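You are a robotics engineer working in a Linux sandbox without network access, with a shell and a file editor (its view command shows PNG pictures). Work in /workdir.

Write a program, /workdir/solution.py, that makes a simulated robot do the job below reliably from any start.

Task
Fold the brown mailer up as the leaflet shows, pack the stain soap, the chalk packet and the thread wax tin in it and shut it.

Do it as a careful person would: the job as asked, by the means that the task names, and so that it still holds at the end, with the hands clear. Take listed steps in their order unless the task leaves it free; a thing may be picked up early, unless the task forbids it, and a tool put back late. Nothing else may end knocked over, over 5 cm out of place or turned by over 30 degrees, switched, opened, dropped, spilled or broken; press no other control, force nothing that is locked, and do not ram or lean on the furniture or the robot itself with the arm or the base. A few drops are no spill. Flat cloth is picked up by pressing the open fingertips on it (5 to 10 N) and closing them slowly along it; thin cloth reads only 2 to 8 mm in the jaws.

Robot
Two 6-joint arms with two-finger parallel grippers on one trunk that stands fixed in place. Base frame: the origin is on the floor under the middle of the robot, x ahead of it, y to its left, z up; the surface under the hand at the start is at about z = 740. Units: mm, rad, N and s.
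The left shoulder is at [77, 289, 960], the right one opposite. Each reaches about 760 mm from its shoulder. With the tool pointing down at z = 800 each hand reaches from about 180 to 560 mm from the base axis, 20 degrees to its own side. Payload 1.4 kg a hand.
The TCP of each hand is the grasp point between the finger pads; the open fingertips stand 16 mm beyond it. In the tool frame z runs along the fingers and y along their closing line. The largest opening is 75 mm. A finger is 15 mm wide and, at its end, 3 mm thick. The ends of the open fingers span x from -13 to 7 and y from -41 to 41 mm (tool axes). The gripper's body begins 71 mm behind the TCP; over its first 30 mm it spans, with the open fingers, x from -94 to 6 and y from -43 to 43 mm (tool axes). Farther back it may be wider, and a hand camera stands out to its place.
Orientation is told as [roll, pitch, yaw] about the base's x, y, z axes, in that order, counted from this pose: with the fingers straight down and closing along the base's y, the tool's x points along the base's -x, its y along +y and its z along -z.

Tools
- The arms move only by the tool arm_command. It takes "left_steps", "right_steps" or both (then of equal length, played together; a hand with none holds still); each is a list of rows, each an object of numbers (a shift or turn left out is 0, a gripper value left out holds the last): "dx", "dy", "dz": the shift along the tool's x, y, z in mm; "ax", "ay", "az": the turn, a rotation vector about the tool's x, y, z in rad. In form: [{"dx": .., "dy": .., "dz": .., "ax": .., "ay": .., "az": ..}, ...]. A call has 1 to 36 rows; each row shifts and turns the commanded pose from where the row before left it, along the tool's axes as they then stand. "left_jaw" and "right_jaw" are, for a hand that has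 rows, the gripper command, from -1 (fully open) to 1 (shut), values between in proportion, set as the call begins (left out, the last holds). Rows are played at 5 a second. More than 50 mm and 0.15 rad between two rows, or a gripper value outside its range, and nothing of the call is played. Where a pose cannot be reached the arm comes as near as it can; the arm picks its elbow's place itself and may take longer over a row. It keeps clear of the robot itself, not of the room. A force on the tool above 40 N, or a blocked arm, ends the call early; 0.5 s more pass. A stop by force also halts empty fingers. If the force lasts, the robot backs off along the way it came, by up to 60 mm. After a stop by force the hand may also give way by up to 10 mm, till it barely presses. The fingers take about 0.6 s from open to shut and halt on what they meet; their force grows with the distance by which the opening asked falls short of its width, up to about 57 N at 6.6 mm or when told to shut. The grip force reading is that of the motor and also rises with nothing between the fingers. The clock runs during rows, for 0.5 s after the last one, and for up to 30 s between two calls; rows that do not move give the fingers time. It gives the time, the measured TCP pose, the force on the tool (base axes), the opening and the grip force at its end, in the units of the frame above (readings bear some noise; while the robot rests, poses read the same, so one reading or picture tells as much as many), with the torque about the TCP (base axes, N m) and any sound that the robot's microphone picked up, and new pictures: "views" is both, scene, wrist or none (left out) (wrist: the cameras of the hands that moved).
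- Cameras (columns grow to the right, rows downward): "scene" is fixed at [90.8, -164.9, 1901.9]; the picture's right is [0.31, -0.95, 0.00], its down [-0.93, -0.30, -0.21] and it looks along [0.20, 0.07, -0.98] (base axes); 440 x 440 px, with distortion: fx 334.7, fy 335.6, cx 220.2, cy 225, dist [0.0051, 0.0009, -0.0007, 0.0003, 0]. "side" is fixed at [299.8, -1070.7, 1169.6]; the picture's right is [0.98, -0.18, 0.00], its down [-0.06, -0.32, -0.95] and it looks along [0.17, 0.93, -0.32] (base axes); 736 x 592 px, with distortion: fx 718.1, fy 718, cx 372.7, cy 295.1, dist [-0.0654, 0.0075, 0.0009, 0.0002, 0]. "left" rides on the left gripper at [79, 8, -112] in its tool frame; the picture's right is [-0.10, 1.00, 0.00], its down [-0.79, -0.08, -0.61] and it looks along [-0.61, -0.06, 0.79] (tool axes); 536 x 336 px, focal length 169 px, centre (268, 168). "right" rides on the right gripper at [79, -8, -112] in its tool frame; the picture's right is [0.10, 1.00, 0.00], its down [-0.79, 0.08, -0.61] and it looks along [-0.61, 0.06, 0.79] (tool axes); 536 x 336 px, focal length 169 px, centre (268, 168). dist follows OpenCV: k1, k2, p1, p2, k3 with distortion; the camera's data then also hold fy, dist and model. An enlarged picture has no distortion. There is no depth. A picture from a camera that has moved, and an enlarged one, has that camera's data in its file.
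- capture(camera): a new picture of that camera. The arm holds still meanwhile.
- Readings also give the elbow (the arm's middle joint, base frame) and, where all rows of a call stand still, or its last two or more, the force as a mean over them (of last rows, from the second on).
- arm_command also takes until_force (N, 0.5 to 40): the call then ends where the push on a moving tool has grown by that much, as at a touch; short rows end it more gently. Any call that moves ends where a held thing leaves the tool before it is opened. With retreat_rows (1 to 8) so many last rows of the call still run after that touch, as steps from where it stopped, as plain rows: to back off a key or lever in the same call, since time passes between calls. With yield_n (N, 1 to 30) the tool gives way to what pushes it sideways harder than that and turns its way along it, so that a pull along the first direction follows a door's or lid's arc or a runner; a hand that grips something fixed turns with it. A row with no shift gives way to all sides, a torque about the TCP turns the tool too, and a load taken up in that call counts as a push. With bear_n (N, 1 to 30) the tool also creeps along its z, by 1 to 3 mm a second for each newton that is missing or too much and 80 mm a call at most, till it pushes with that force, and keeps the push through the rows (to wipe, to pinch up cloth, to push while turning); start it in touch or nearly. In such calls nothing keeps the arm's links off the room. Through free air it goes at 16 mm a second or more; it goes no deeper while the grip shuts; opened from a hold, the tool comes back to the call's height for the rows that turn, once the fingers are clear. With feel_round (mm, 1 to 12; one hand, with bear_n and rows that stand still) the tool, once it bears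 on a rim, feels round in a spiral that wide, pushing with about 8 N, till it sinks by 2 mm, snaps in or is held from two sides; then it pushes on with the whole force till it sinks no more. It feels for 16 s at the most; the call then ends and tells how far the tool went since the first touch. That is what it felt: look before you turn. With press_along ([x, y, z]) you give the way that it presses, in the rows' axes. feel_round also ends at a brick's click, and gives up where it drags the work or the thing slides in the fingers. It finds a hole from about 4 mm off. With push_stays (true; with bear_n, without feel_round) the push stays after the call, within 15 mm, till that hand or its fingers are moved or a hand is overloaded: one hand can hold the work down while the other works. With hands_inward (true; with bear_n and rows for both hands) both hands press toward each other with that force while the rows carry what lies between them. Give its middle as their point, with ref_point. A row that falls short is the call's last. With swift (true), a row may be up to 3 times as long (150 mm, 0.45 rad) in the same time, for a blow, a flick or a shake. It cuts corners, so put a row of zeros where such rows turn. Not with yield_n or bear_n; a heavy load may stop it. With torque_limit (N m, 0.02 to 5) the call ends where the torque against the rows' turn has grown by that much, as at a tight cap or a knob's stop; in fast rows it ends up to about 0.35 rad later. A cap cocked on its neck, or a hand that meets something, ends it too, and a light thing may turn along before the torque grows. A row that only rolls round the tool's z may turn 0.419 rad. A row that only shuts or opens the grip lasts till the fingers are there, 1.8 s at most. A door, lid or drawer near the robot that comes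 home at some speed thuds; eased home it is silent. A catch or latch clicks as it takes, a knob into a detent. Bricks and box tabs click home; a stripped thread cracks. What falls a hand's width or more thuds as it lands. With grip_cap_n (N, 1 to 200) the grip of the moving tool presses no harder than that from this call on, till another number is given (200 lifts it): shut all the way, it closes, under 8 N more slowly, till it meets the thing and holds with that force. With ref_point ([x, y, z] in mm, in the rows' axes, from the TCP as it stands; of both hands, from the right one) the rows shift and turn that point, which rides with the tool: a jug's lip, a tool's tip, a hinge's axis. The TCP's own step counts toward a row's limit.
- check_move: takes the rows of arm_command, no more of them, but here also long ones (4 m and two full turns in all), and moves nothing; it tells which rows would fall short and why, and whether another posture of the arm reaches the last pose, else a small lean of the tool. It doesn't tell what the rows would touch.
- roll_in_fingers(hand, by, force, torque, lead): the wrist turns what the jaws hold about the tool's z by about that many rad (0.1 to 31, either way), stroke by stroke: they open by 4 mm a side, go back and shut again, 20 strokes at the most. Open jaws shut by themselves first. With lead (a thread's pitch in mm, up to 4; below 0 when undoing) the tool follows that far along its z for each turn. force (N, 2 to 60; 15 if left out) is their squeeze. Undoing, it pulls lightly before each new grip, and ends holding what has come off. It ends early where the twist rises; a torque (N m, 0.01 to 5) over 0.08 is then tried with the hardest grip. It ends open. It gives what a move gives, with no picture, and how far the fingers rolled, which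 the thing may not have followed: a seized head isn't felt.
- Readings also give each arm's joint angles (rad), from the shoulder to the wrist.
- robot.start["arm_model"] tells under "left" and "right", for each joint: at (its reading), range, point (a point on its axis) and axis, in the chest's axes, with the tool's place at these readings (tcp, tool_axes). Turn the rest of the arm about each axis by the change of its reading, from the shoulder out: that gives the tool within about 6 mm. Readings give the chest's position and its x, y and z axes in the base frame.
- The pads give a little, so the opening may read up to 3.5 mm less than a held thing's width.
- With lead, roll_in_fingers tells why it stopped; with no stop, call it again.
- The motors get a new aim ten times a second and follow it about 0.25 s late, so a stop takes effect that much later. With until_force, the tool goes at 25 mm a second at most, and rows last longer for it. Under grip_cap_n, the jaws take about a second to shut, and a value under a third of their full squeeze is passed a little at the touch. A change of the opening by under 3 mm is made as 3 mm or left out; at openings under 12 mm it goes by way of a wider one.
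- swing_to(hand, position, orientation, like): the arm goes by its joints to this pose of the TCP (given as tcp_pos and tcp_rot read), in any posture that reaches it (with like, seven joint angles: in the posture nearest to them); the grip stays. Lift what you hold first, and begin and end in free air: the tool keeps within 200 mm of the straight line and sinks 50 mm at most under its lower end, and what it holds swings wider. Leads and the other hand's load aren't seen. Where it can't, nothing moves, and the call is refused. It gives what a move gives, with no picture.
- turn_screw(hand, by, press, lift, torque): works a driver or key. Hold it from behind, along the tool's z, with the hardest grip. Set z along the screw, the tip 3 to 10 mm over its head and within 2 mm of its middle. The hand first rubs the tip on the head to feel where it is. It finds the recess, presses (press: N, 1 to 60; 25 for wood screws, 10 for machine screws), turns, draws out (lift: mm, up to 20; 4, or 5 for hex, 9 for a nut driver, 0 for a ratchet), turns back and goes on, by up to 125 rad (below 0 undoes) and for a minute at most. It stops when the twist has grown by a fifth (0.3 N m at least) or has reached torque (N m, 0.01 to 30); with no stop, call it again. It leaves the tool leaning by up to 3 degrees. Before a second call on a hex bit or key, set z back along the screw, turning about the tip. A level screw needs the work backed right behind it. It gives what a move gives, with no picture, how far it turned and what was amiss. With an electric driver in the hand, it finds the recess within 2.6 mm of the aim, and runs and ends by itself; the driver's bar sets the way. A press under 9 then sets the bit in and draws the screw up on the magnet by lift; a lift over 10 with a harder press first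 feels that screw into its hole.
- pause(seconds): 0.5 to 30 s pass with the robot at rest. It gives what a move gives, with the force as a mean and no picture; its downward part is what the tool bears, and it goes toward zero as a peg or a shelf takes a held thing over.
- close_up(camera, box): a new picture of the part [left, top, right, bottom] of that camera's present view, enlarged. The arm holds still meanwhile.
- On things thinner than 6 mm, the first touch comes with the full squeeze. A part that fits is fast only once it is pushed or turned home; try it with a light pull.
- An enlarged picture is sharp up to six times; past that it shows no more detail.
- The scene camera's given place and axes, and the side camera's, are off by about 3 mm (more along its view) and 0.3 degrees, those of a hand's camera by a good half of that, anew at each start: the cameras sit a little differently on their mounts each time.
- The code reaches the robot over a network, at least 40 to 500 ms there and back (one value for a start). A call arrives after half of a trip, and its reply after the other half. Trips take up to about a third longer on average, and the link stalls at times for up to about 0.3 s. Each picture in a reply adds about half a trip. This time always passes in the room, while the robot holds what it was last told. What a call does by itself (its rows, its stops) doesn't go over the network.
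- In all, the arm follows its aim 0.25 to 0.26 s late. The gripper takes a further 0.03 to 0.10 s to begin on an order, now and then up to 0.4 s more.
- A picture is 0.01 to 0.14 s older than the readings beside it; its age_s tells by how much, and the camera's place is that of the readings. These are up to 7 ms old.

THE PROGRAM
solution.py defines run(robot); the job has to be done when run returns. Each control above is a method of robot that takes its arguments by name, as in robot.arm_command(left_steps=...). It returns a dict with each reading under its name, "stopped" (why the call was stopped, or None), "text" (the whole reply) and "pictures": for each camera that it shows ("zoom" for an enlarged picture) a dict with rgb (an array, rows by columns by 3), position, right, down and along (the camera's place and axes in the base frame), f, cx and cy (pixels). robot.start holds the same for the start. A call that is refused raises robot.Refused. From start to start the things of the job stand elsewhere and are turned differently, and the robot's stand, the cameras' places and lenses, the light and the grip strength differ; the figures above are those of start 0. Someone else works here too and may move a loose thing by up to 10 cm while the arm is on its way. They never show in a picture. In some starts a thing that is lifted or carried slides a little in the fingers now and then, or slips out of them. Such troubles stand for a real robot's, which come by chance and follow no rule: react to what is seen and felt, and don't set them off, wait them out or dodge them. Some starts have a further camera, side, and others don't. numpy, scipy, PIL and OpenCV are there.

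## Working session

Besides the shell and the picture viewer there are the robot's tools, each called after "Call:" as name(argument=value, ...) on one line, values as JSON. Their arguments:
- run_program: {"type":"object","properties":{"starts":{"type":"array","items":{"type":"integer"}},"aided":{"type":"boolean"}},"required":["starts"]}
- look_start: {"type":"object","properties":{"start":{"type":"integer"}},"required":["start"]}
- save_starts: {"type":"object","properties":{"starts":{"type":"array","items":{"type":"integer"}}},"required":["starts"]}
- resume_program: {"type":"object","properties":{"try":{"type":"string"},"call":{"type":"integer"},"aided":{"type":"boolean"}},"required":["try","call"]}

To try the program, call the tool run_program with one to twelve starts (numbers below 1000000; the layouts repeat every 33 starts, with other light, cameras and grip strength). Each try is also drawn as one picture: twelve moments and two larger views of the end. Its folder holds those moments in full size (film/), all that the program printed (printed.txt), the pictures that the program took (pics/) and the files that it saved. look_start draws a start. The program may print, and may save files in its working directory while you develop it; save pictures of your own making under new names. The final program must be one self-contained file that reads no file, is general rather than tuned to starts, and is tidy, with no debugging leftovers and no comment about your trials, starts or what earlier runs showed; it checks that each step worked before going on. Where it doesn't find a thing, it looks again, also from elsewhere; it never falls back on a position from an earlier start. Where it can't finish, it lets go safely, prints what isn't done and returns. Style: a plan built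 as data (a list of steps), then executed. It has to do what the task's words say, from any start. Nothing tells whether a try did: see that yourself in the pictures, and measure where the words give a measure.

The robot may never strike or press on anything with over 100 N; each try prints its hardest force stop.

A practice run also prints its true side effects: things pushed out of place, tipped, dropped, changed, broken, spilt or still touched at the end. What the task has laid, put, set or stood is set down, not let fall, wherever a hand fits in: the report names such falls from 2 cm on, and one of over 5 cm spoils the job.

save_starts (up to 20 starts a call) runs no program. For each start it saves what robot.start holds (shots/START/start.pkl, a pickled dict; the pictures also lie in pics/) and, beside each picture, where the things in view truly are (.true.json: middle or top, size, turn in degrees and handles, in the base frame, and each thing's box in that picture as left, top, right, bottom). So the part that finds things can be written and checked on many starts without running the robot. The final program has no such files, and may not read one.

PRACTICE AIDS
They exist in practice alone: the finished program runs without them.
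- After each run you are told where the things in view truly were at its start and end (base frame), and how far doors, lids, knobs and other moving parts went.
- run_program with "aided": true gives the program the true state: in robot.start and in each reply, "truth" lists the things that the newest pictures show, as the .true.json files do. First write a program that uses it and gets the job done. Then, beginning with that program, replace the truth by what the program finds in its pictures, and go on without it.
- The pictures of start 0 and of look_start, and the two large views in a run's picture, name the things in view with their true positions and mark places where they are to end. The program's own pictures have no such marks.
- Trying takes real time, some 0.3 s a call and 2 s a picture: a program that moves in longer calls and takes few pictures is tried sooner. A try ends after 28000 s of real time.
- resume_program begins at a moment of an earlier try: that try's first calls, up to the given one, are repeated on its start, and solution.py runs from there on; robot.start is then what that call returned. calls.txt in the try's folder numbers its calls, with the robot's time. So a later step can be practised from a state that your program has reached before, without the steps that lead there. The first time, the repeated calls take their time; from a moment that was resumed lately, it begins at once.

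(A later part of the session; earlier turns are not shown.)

```bash
cd /workdir && cat src/40_arm.py
```

```text
# ---------------------------------------------------------------- the arms

TIP = Pose((0, 0, 16))
DOWN = np.diag([-1.0, 1.0, -1.0])
JOINTS = [0, 1, 3, 4, 5, 6]


class Arm:
    """One arm's kinematics, its calibration and what it was last told.

    Poses are those of the point between the fingertips.
    """

    PLAY = np.radians([0.23, 0.07, 0.03, 0.05, 0.09, 0.07])
    SAG = np.radians([0, 0.04, 0.05, 0.6, 1.05, 0])
    STIFFNESS = vec(80, 80, 80, 10, 10, 10)
    BIAS = np.radians([0, -0.4, -0.1, -0.2, 0, 0])
    # joint zeros, base shift, base tilt, camera shift, camera turn, extra sag
    SPREAD = np.r_[0.02, 0.02, 0.02, 0.04, 0.04, 0.04, 12, 8, 5, 0.01, 0.025, [1.7] * 3, [0.004] * 3, 0.001, 0.005]

    def __init__(self, name, start):
        self.name = name
        model = start["arm_model"][name]
        self.zero = np.array(model["at"])[JOINTS]
        self.low, self.high = np.array(model["range"])[JOINTS].T
        chest = Pose(start["chest position"], np.array(start["chest axes"]).T)
        self.points = chest(np.array(model["point"])[JOINTS])
        self.axes = np.array([unit(chest.r @ a) for a in np.array(model["axis"])[JOINTS]])
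        u, _, v = np.linalg.svd(np.array(model["tool_axes"]).T)
        self.home = chest * Pose(model["tcp"], u @ v) * TIP
        self.errors = np.zeros(len(self.SPREAD))
        self.sightings = []
        self.read(start)
        self.mount = self.nominal(self.q).inverse() * View(start["pictures"][name]).pose
        self.stand()

    def stand(self):
        """Take the arm as it stands for what it is told."""
        self.aim, self.sent = self.q.copy(), self.q.copy()
        self.way, self.trim, self.push = np.zeros((3, 6))
        self.goal = self.pose()

    def read(self, reply):
        self.q = np.array(reply[self.name + "_joint angles"])[JOINTS]
        self.width = reply[self.name + "_grip_width"]
        self.force = np.array(reply[self.name + "_wrist_force"])

    def chain(self, q):
        """The tip's pose, and the joints' points and axes."""
        p, r, points, axes = np.zeros(3), np.eye(3), [], []
        for point, axis, angle in zip(self.points, self.axes, q - self.zero):
            o, a = p + r @ point, r @ axis
            step = rot(a * angle)
            p, r = o + step @ (p - o), step @ r
            points.append(o)
            axes.append(a)
        return Pose(p, r) * self.home, np.array(points), np.array(axes)

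    def nominal(self, q):
        return self.chain(q)[0]

    def weight(self, q):
        """The torque of the arm's own weight on each joint."""
        tip, points, axes = self.chain(q)
        masses = np.array([(points[1] + points[2]) / 2, (points[2] + points[3]) / 2, points[4], tip((-40, 0, -126))])
        carried = np.array([[0, 0, 0, 0], [1.2, 1, 0.7, 0.8], [0, 1, 0.7, 0.8], [0, 0, 0.7, 0.8],
                            [0, 0, 0, 0.8], [0, 0, 0, 0.8]])
        levers = carried @ masses - carried.sum(1)[:, None] * points
        return -0.00981 * (levers[:, 1] * axes[:, 0] - levers[:, 0] * axes[:, 1])

    def true(self, q, play=0, errors=None, weight=None):
        """Where the tip really is at these readings."""
        e = self.errors if errors is None else errors
        weight = self.weight(q) if weight is None else weight
        sag = (self.SAG + vec(0, e[17], 0, e[18], 0, 0)) * weight
        tip = self.nominal(q + e[:6] + sag - self.PLAY * play)
        tilt = rot(vec(e[9], e[10], 0))
        return Pose(self.points[0] + e[6:9] + tilt @ (tip.p - self.points[0]), tilt @ tip.r)

    def play(self):
        return np.clip((self.sent - self.q) / vec(0.004, 0.01, 0.01, 0.01, 0.01, 0.01), -1, 1)

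    def strain(self):
        """The torque that each joint surely puts on the world, beyond its friction."""
        lag, drag = self.sent - self.q - self.BIAS, self.drag(self.q)
        return self.STIFFNESS * (lag - np.clip(lag, -drag, drag))

    def pose(self):
        return self.true(self.q, self.play(), weight=self.weight(self.q) - self.strain())

    def torques(self, q, push):
        return self.jacobian(q).T @ push / 1000

    def felt(self):
        """The force that the tip puts on the world; its part across the fingers is the surer one."""
        trust = 1 / (self.STIFFNESS * self.drag(self.q))
        lever = self.jacobian(self.q)[:3].T / 1000
        torque = self.STIFFNESS * (self.sent - self.q - self.BIAS - self.drag(self.q) * self.way)
        return np.linalg.lstsq(lever * trust[:, None], torque * trust, rcond=None)[0]

    def lens(self, errors=None):
        e = self.errors if errors is None else errors
        return self.mount.nudged(e[11:17])

    def jacobian(self, q):
        tip, points, axes = self.chain(q)
        return np.vstack([np.cross(axes, tip.p - points).T, axes.T])

    def solve(self, pose, q, push=np.zeros(6), margin=0.07):
        """The readings near q at which the tip is at this pose, or None."""
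        for _ in range(25):
            miss = self.true(q, weight=self.weight(q) - self.torques(q, push)).twist_to(pose)
            if np.abs(miss[:3]).max() < 0.05 and np.abs(miss[3:]).max() < 3e-4:
                return q if (q > self.low + margin).all() and (q < self.high - margin).all() and q[2] > 0.35 else None
            step = np.linalg.lstsq(self.jacobian(q), miss, rcond=None)[0]
            q = q + step * min(1, 0.4 / np.abs(step).max())
        return None

    def slack(self, pose):
        """How many degrees the joints stay off their limits at this pose; below zero where it is out of reach."""
        q = self.solve(pose, self.zero)
        return -1 if q is None else np.degrees(min((q - self.low).min(), (self.high - q).min(), q[2] - 0.25))

    def drag(self, q):
        """By how much each joint trails its command for friction."""
        return np.radians([0.25, np.clip(0.175 * self.weight(q)[1] - 0.3, 0.5, 2), 0.9, 0.8, 0.85, 0.85])

    def command(self):
        """The joint command that brings the arm to rest at its aim."""
        spring = self.torques(self.aim, self.push) / self.STIFFNESS
        return self.aim + self.drag(self.aim) * self.way + self.trim + self.BIAS + spring

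    def learn(self, lens, information):
        """Refit the calibration with one more measured pose of the hand's camera."""
        spread = 0.3 * np.linalg.inv(information) + np.diag(np.repeat((0.5, 0.0015), 3) ** 2)
        self.sightings.append((self.q, self.play(), self.weight(self.q), lens,
                               np.linalg.cholesky(np.linalg.inv(spread)).T))

        def misses(scaled):
            e = scaled * self.SPREAD
            return np.concatenate([scaled] + [w @ (self.true(q, play, e, weight) * self.lens(e)).twist_to(seen)
                                              for q, play, weight, seen, w in self.sightings])

        fit = least_squares(misses, self.errors / self.SPREAD, loss="soft_l1", f_scale=2, max_nfev=12)
        self.errors = fit.x * self.SPREAD
        self.goal = self.true(self.aim)


def between(start, waypoints, step, angle):
    """Poses from start through the waypoints, at most step mm and angle rad apart."""
    poses = []
    for goal in waypoints:
        twist = start.twist_to(goal)
        n = max(1, int(np.ceil(max(np.linalg.norm(twist[:3]) / step, np.linalg.norm(twist[3:]) / angle) - 1e-6)))
        poses += [start.nudged(twist * (i + 1) / n) for i in range(n)]
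        start = goal
    return poses


class Waypoint(namedtuple("Waypoint", "pose wrench")):
    """A pose of the fingertips, and the force and torque (N mm) that they are to put on the world there."""

    def __new__(cls, pose, force=(0, 0, 0), torque=(0, 0, 0)):
        return super().__new__(cls, pose, np.r_[force, torque].astype(float))

    def shifted(self, by):
        return Waypoint(self.pose.shifted(by))


class Body:
    """Moves the two arms and takes pictures."""

    def __init__(self, robot):
        self.robot = robot
        self.arms = {h: Arm(h, robot.start) for h in HANDS}
        self.scene = View(robot.start["pictures"]["scene"])
        self.overhead = self.scene.pose

    def play(self, commands, jaws=None, rest=0, **options):
        """Send joint commands, one list for each hand that moves, as rows."""
        n = max(len(c) for c in commands.values()) + rest
        commands = {h: c + c[-1:] * (n - len(c)) for h, c in commands.items()}
        tracks = {h: [self.arms[h].nominal(q) * TIP.inverse() for q in [self.arms[h].sent] + c] for h, c in commands.items()}
        rows, sources = {h: [] for h in commands}, []
        for i in range(n):
            parts = max(len(between(t[i], [t[i + 1]], 48, 0.145)) for t in tracks.values())
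            sources += [i] * parts
            for h, t in tracks.items():
                poses = [t[i].nudged(t[i].twist_to(t[i + 1]) * k / parts) for k in range(parts + 1)]
                for a, b in zip(poses, poses[1:]):
                    step = a.inverse() * b
                    rows[h].append(dict(zip(("dx", "dy", "dz", "ax", "ay", "az"),
                                            np.r_[step.p, rotvec(step.r)].tolist())))
        grips = {h + "_jaw": float(np.clip(1 - opening / 37.5, -1, 1)) for h, opening in (jaws or {}).items()}
        for i in range(0, len(sources), 36):
            reply = self.robot.arm_command(**{h + "_steps": r[i:i + 36] for h, r in rows.items()}, **grips, **options)
            for arm in self.arms.values():
                arm.read(reply)
            short = [key for key in reply if "as far as" in key]
            if reply["stopped"] or short:
                for h in commands:
                    self.arms[h].sent = self.arms[h].q.copy()
                let_go = re.search(r"row (\d+).*held thing left", reply["stopped"] or "")
                if let_go:
                    done = sources[min(i + int(let_go[1]), len(sources)) - 1]
                    return self.play({h: c[done:] for h, c in commands.items()}, jaws, 1, **options)
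                for h in commands:
                    self.arms[h].stand()
                raise Failed(f"an arm was stopped: {reply['stopped'] or short}")
        for h, c in commands.items():
            self.arms[h].sent = c[-1]

    def drive(self, plans, **options):
        """Play each hand's list of (joint angles, pose, wrench)."""
        commands = {h: [] for h in plans}
        for h, plan in plans.items():
            arm = self.arms[h]
            for q, arm.goal, arm.push in plan:
                arm.way = np.clip(arm.way + (q - arm.aim) / 0.004, -1, 1)
                arm.trim = arm.trim * np.exp(-np.abs(q - arm.aim).max() / 0.9)
                arm.aim = q
                commands[h].append(arm.command())
        self.play(commands, **options)

    def travel(self, ways, **options):
        """Take each hand by its joints through poses in free air."""
        plans = {}
        for h, waypoints in ways.items():
            arm, plans[h] = self.arms[h], []
            q = arm.aim
            for goal, _ in waypoints:
                end = arm.solve(goal, arm.zero)
                if end is None:
                    raise Failed(f"the {h} hand cannot reach {goal.p.round()}")
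                n = int(np.abs(end - q).max() / 0.1) + 1
                plans[h] += [(q + (end - q) * t, goal, np.zeros(6)) for t in np.arange(1, n + 1) / n]
                q = end
        self.drive(plans, **options)

    def move(self, ways, step=25, **options):
        """Take each hand straight from waypoint to waypoint."""
        plans = {}
        for h, waypoints in ways.items():
            arm, plans[h] = self.arms[h], []
            q, pose, push = arm.aim, arm.goal, arm.push
            for goal, force in waypoints:
                twist = pose.twist_to(goal)
                n = int(np.ceil(max(np.linalg.norm(twist[:3]) / step, np.linalg.norm(twist[3:]) / 0.1,
                                    np.linalg.norm((force - push)[:3]) / 3, 1e-3)))
                for t in np.arange(1, n + 1) / n:
                    q = arm.solve(pose.nudged(twist * t), q, push + (force - push) * t)
                    if q is None:
                        raise Failed(f"the {h} hand cannot reach {goal.p.round()}")
                    plans[h].append((q, pose.nudged(twist * t), push + (force - push) * t))
                pose, push = goal, force
        self.drive(plans, **options)

    def follow(self, hand, waypoints, step=10, gain=0.7, most=3, **options):
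        """Take a hand through its waypoints, making up at each for what it missed, with at most so many newtons."""
        arm = self.arms[hand]
        for waypoint in waypoints:
            self.move({hand: [waypoint]}, step, **options)
            lag = np.linalg.solve(arm.jacobian(arm.q), arm.pose().twist_to(arm.goal))
            limit = most * vec(0.5, 0.5, 0.4, 0.25, 0.2, 0.06) / arm.STIFFNESS + arm.drag(arm.aim)
            arm.trim = np.clip(arm.trim + gain * lag, -limit, limit)

    def grip(self, hand, opening, rest=3, **options):
        self.play({hand: [self.arms[hand].sent]}, {hand: opening}, rest, **options)

    def wrist_view(self, hand):
        arm = self.arms[hand]
        return View(self.robot.capture(camera=hand)["pictures"][hand], arm.pose() * arm.lens())

    def scene_view(self, middle=None, size=0):
        """The whole overhead picture, or an enlarged square of that size in mm round a point."""
        if middle is None:
            return View(self.robot.capture(camera="scene")["pictures"]["scene"], self.overhead)
        side = min(self.scene.rgb.shape[:2])
        half = int(np.clip(size / 2 * self.scene.focal[0] / self.scene.pose.inverse()(middle)[2], side / 12, side / 2))
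        u, v = np.clip(self.scene.project(middle), half, np.array(self.scene.rgb.shape[1::-1]) - half).astype(int).tolist()
        reply = self.robot.close_up(camera="scene", box=[u - half, v - half, u + half, v + half])
        return View(reply["pictures"]["zoom"], self.overhead)
```

```bash
cd /workdir && cat src/50_job.py
```

```text
# ---------------------------------------------------------------- ways to hold the hands

def facing(yaw, lean=0, towards=0):
    """A tool orientation: fingers down and turned by yaw, then leant so that the tips lead towards an azimuth."""
    return turn(turn(Z, towards) @ -Y, lean) @ turn(Z, yaw) @ DOWN


def pointing(lean_x, lean_y, camera):
    """A tool orientation whose tips lead by these angles along x and y, with the hand's camera towards a direction."""
    z = unit((np.tan(np.radians(lean_x)), np.tan(np.radians(lean_y)), -1))
    y = unit(np.cross(z, camera))
    return np.c_[np.cross(y, z), y, z]


def side(hand):
    """The sign of the mailer's x on a hand's side, once the mailer faces the robot."""
    return 1 if hand == "right" else -1


def other(hand):
    return HANDS[hand == "left"]


def leaning(hand, outward, backward, camera=-90):
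    """`pointing` as the right hand would, with the camera towards an azimuth; the left hand's is the mirror image."""
    return pointing(side(hand) * outward, backward, turn(Z, camera) @ X * (side(hand), 1, 1))


def from_shoulder(hand, points):
    return np.asarray(points)[..., :2] - (60, -300 * side(hand))


def natural(hand, point):
    """The pose in which a hand reaches a point most easily."""
    out = from_shoulder(hand, point)
    return Pose(point, facing(azimuth(out), max(20, (np.linalg.norm(out) - 440) / 4.5), azimuth(out)))


def along(value, table):
    """Interpolates the row of a table whose first column has this value."""
    table = np.array(table, float)
    return [np.interp(value, table[:, 0], column) for column in table.T[1:]]


# ---------------------------------------------------------------- where the mailer goes

MIDDLE = vec(0, 55, 0)


def _press_spots():
    polygons = [np.array(p[3], np.float32) for p in PANELS.values()]
    return np.array([(x, y, CARD) for x in range(-225, 226, 15) for y in range(-112, 300, 15)
                     if max(cv2.pointPolygonTest(g, (x, y), True) for g in polygons) > 14])


PRESS_SPOTS = _press_spots()


def slide_path(start, goal, turning):
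    """Poses of the blank while it turns about its middle and that middle goes straight."""
    a, b = start(MIDDLE), goal(MIDDLE)
    n = int(max(abs(turning) / 4, np.linalg.norm(b - a) / 10)) + 1
    return [on_table(*(a + (b - a) * t)[:2], start.yaw + turning * t) * Pose(-MIDDLE) for t in np.arange(n + 1) / n]


def crowding(table, poses):
    """A cost that grows as the flat blank comes near other things."""
    rims = np.array([pose(BLANK_RIM[0][::4]) for pose in poses])
    return (np.maximum(0, 40 - table.room(rims).min(1)) ** 2).sum()


def raising_place(table):
    """Where the blank lies while its front and back walls are raised: askew, so that each hand reaches one of them."""
    x = max(378, min(table.low[0] + 105, 435))
    places = {(dx, dy): on_table(x - dx, dy - 20, -28) for dx, dy in product(range(0, 41, 10), range(0, 61, 10))}
    return places[min(places, key=lambda d: np.hypot(*d) + crowding(table, [places[d]]))]


def working_place(table):
    """Where the mailer stands for the rest of the job: square in front of the robot."""
    return on_table(np.interp(table.low[0], (150, 200, 310, 350), (375, 395, 395, 425)), 0, -90)


def plan_slide(table, start, goal):
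    """The blank's best path from start to goal, straight or by way of a place with room to turn."""
    short = wrap(goal.yaw - start.yaw)
    paths = []
    for turning in [short] + [short - 360 * np.sign(short)] * (abs(short) > 100):
        paths.append(slide_path(start, goal, turning))
        for x, y, share in product(range(0, 81, 40), range(-40, 121, 40), (0, 0.5)):
            via = on_table(max(350, table.low[0] + 110) + x, y, start.yaw + share * turning) * Pose(-MIDDLE)
            paths.append(slide_path(start, via, share * turning) + slide_path(via, goal, (1 - share) * turning)[1:])
    return min(paths, key=lambda path: crowding(table, path) + 30 * len(path))


# ---------------------------------------------------------------- the job

class Work:
    """What is known of the scene, and the moves that all steps share. Points are in the mailer's frame."""

    PARK = (250, 400, 950)
    ASIDE = (170, 520, 990)

    def __init__(self, robot):
        self.body = Body(robot)
        self.arms = self.body.arms
        self.box, self.table = None, None
        self.shape = dict.fromkeys(PANELS, 0)
        self.places = {}

    def park(self, hands=HANDS, place=PARK):
        points = {h: vec(*place) * (1, -side(h), 1) for h in hands}
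        ways = {h: [Waypoint(Pose(p, facing(azimuth(from_shoulder(h, p)) / 2)))] for h, p in points.items()
                if np.linalg.norm(self.arms[h].goal.p - p) > 1}
        if ways:
            self.body.travel(ways)

    def look(self, *loose):
        """Find the mailer, and the angles of some creases, from above."""
        self.park()
        view = self.body.scene_view(self.box((0, 50, 30)), 620)
        self.box, self.shape, share = fit_mailer(view, self.box, self.shape, loose, 40)
        return view

    def tip(self, point, r, finger=(0, 0, 0), force=(0, 0, 0)):
        """The waypoint that puts a point of the fingers at a point with a force."""
        pose, force = self.box * Pose(point, r) * Pose(-np.asarray(finger)), self.box.r @ force
        return Waypoint(pose, force, np.cross(pose.r @ finger, force))

    def panel(self, name, angles={}):
        return panel_poses(Pose(), {**self.shape, **angles})[name]

    def against(self, name, spot, angles, r, finger=(0, 0, 0), across=0, inward=0):
        """The waypoint that pushes a spot of a panel's outer face, across the panel and towards its crease."""
        pose = self.panel(name, angles)
        point = pose(spot)
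        point[2] = max(point[2], 0)
        return self.tip(point, r, finger, pose.r @ (across * Z + inward * np.cross(PANELS[name][2], Z)))

    def where(self, hand, finger=(0, 0, 0)):
        return self.box.inverse()(self.arms[hand].pose()(finger))

    def hold(self, hand, point, r, force=22):
        """Press a flat panel on the table with shut fingertips."""
        point = vec(*point, CARD)
        self.body.travel({hand: [self.tip(point - 90 * r[:, 2] + 30 * Z, r)]}, jaws={hand: 0})
        self.body.move({hand: [self.tip(point + 20 * Z, r), self.tip(point + 4 * Z, r),
                               self.tip(point, r, force=-force * Z)]}, step=15)

    def pinch_front(self, hand, force):
        """Take the front wall between the fingers, set it upright and press the mailer on the table by it."""
        s = side(hand)
        spot, r = self.panel("front", {"front": 87})((58 * s, -104, 1.5)), leaning(hand, -24, 3, 0)
        self.body.travel({hand: [self.tip(spot + (120 * s, -15, 110), r), self.tip(spot - 70 * r[:, 2], r)]}, jaws={hand: 44})
        self.body.follow(hand, [self.tip(spot - back * r[:, 2], r) for back in (40, 15, 0)])
        self.body.grip(hand, 0)
        if not 0.8 < self.arms[hand].width < 6:
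            raise Failed("the front wall is not between the fingers")
        self.body.move({hand: [self.tip(spot, r, force=-force * Z)]})
        self.shape["front"] = 87

    def withdraw(self, hand, by=90, opening=None):
        """Take the load off, open the fingers if told to, and draw back along them."""
        rest = Waypoint(self.arms[hand].goal)
        if opening:
            self.body.move({hand: [rest]}, step=5)
            self.body.grip(hand, opening, grip_cap_n=200)
        self.body.move({hand: [rest, rest.shifted(12 * Z), rest.shifted(12 * Z - by * rest.pose.r[:, 2])]})

    def catch(self, hand, edge, inward, r, finger):
        """Set a fingertip on the table outside a flat panel's edge and slide it in; whether it met the edge."""
        edge = vec(*edge, 0)
        for gap in (5, 8, 11):
            start = edge - gap * inward
            self.body.move({hand: [self.tip(start + 25 * Z, r, finger), self.tip(start + 8 * Z, r, finger)]}, step=15)
            self.body.move({hand: [self.tip(start, r, finger), self.tip(start, r, finger, -4 * Z)]}, step=3)
            landed = self.where(hand, finger)
            goal = landed + inward * ((edge - landed) @ inward)
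            self.body.move({hand: [self.tip(landed, r, finger, 1.5 * inward - 4 * Z),
                                   self.tip(goal, r, finger, 3 * inward - 4 * Z),
                                   self.tip(goal, r, finger, 5 * inward - 4 * Z)]}, step=2, rest=1)
            caught = self.where(hand, finger)
            if (edge - landed) @ inward > -1 and (caught - edge) @ inward < 6 and caught[2] - landed[2] < 2:
                return True
            self.body.move({hand: [self.tip(caught - 12 * inward + 3 * Z, r, finger)]})
        return False


# ---- getting ready

SIGHTS = [(330, 200, 900, 0, 10, -30), (360, 120, 830, -70, 10, -60), (300, 90, 850, -120, 25, -90),
          (400, 60, 820, 20, 35, 0), (380, 0, 830, -40, 35, -100), (280, 60, 820, 40, 5, 0),
          (380, 180, 810, -20, 25, -120)]
CLOSE_SIGHTS = [(400, 150, 800, -10, 45, -85), (400, 20, 810, 80, 25, -40), (440, 90, 830, -90, 30, -30),
                (360, 60, 800, -25, 45, -35)]


def survey(work):
    """Find the blank and the table, and correct the overhead camera's pose by the blank."""
    work.park(place=Work.ASIDE)
    whole = work.body.scene_view()
    rough, share = search_blank(whole)
    if share < 0.6:
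        raise Failed("the blank is not in the picture")
    view = work.body.scene_view(rough((0, 90, 0)), 640)
    given = view.pose = work.body.scene.pose
    fit_to_blank(view, rough, 12)
    seen = given * view.pose.inverse() * rough
    middle = seen(MIDDLE)
    middle = given.p + (middle - given.p) * (TABLE - given.p[2]) / (middle[2] - given.p[2])
    work.box = on_table(*middle[:2], seen.yaw) * Pose(-MIDDLE)
    view.pose = given
    fit_to_blank(view, work.box, 5, (4, 0.005))
    whole.pose = work.body.overhead = view.pose
    work.table = Table(whole, work.box)


def calibrate(work, hand, sights):
    """Learn where a hand truly is from its camera's pictures of the flat blank."""
    arm, s, before = work.arms[hand], -side(hand), work.box
    known, errors = list(arm.sightings), arm.errors
    for x, y, z, yaw, lean, towards in sights:
        work.body.travel({hand: [Waypoint(Pose((x, s * y, z), facing(s * yaw, lean, s * towards)))]}, rest=2)
        view = work.body.wrist_view(hand)
        agree, information = fit_to_blank(view, work.box, 25 if len(arm.sightings) < 3 else 12)
        if agree > 50:
            arm.learn(view.pose, information)
    work.look()
    if np.abs(work.box(BLANK_RIM[0]) - before(BLANK_RIM[0])).max() > 5:
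        arm.sightings, arm.errors = known, errors
        raise Failed("the blank moved while it served as the reference")
    if len(arm.sightings) < 3:
        raise Failed(f"the {hand} hand's camera does not see the blank")


def slide_stroke(work, path):
    """Press on the flat blank with both hands and take it as far along a path as they reach."""
    tracks = np.array([pose(PRESS_SPOTS) for pose in path])
    room = {}
    for h in HANDS:
        out = np.linalg.norm(from_shoulder(h, tracks), axis=-1)
        room[h] = np.minimum.reduce([590 - out, out - 250, tracks[..., 0] - max(work.table.low[0] + 25, 285)])
    apart = np.linalg.norm(PRESS_SPOTS[:, None] - PRESS_SPOTS, axis=-1) - 200
    across = tracks[:, :, None, 1] - tracks[:, None, :, 1] - 180
    margin = np.minimum(np.minimum(room["left"][:, :, None], room["right"][:, None]), np.minimum(apart, across))
    margin = np.minimum.accumulate(margin)
    last = int((margin.max((1, 2)) >= 0).sum()) - 1
    if last < 1:
        raise Failed("the blank is out of reach")
    ways = {h: tracks[:last + 1, i] for h, i in zip(HANDS, np.unravel_index(margin[last].argmax(), apart.shape))}

    def at(hand, point, height=0, force=(0, 0, 0)):
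        return Waypoint(natural(hand, point).shifted(height * Z), force)

    work.body.travel({h: [at(h, w[0], 60)] for h, w in ways.items()}, jaws=dict.fromkeys(HANDS, 0))
    work.body.move({h: [at(h, w[0], 10), at(h, w[0], 0, -10 * Z)] for h, w in ways.items()}, step=12)
    work.body.move({h: [at(h, p, 0, 5 * unit(d) - 10 * Z) for p, d in zip(w, np.gradient(w, axis=0))]
                    for h, w in ways.items()}, step=40)
    work.body.move({h: [at(h, w[-1], 0, -8 * Z), at(h, w[-1], 5), at(h, w[-1], 60)] for h, w in ways.items()})
    work.box = path[last]


def slide_blank(work):
    goal = raising_place(work.table)
    for _ in range(8):
        if np.linalg.norm(work.box.p - goal.p) < 15 and abs(wrap(work.box.yaw - goal.yaw)) < 4:
            return
        slide_stroke(work, plan_slide(work.table, work.box, goal))
        work.look()
    raise Failed("the blank does not slide into place")
```

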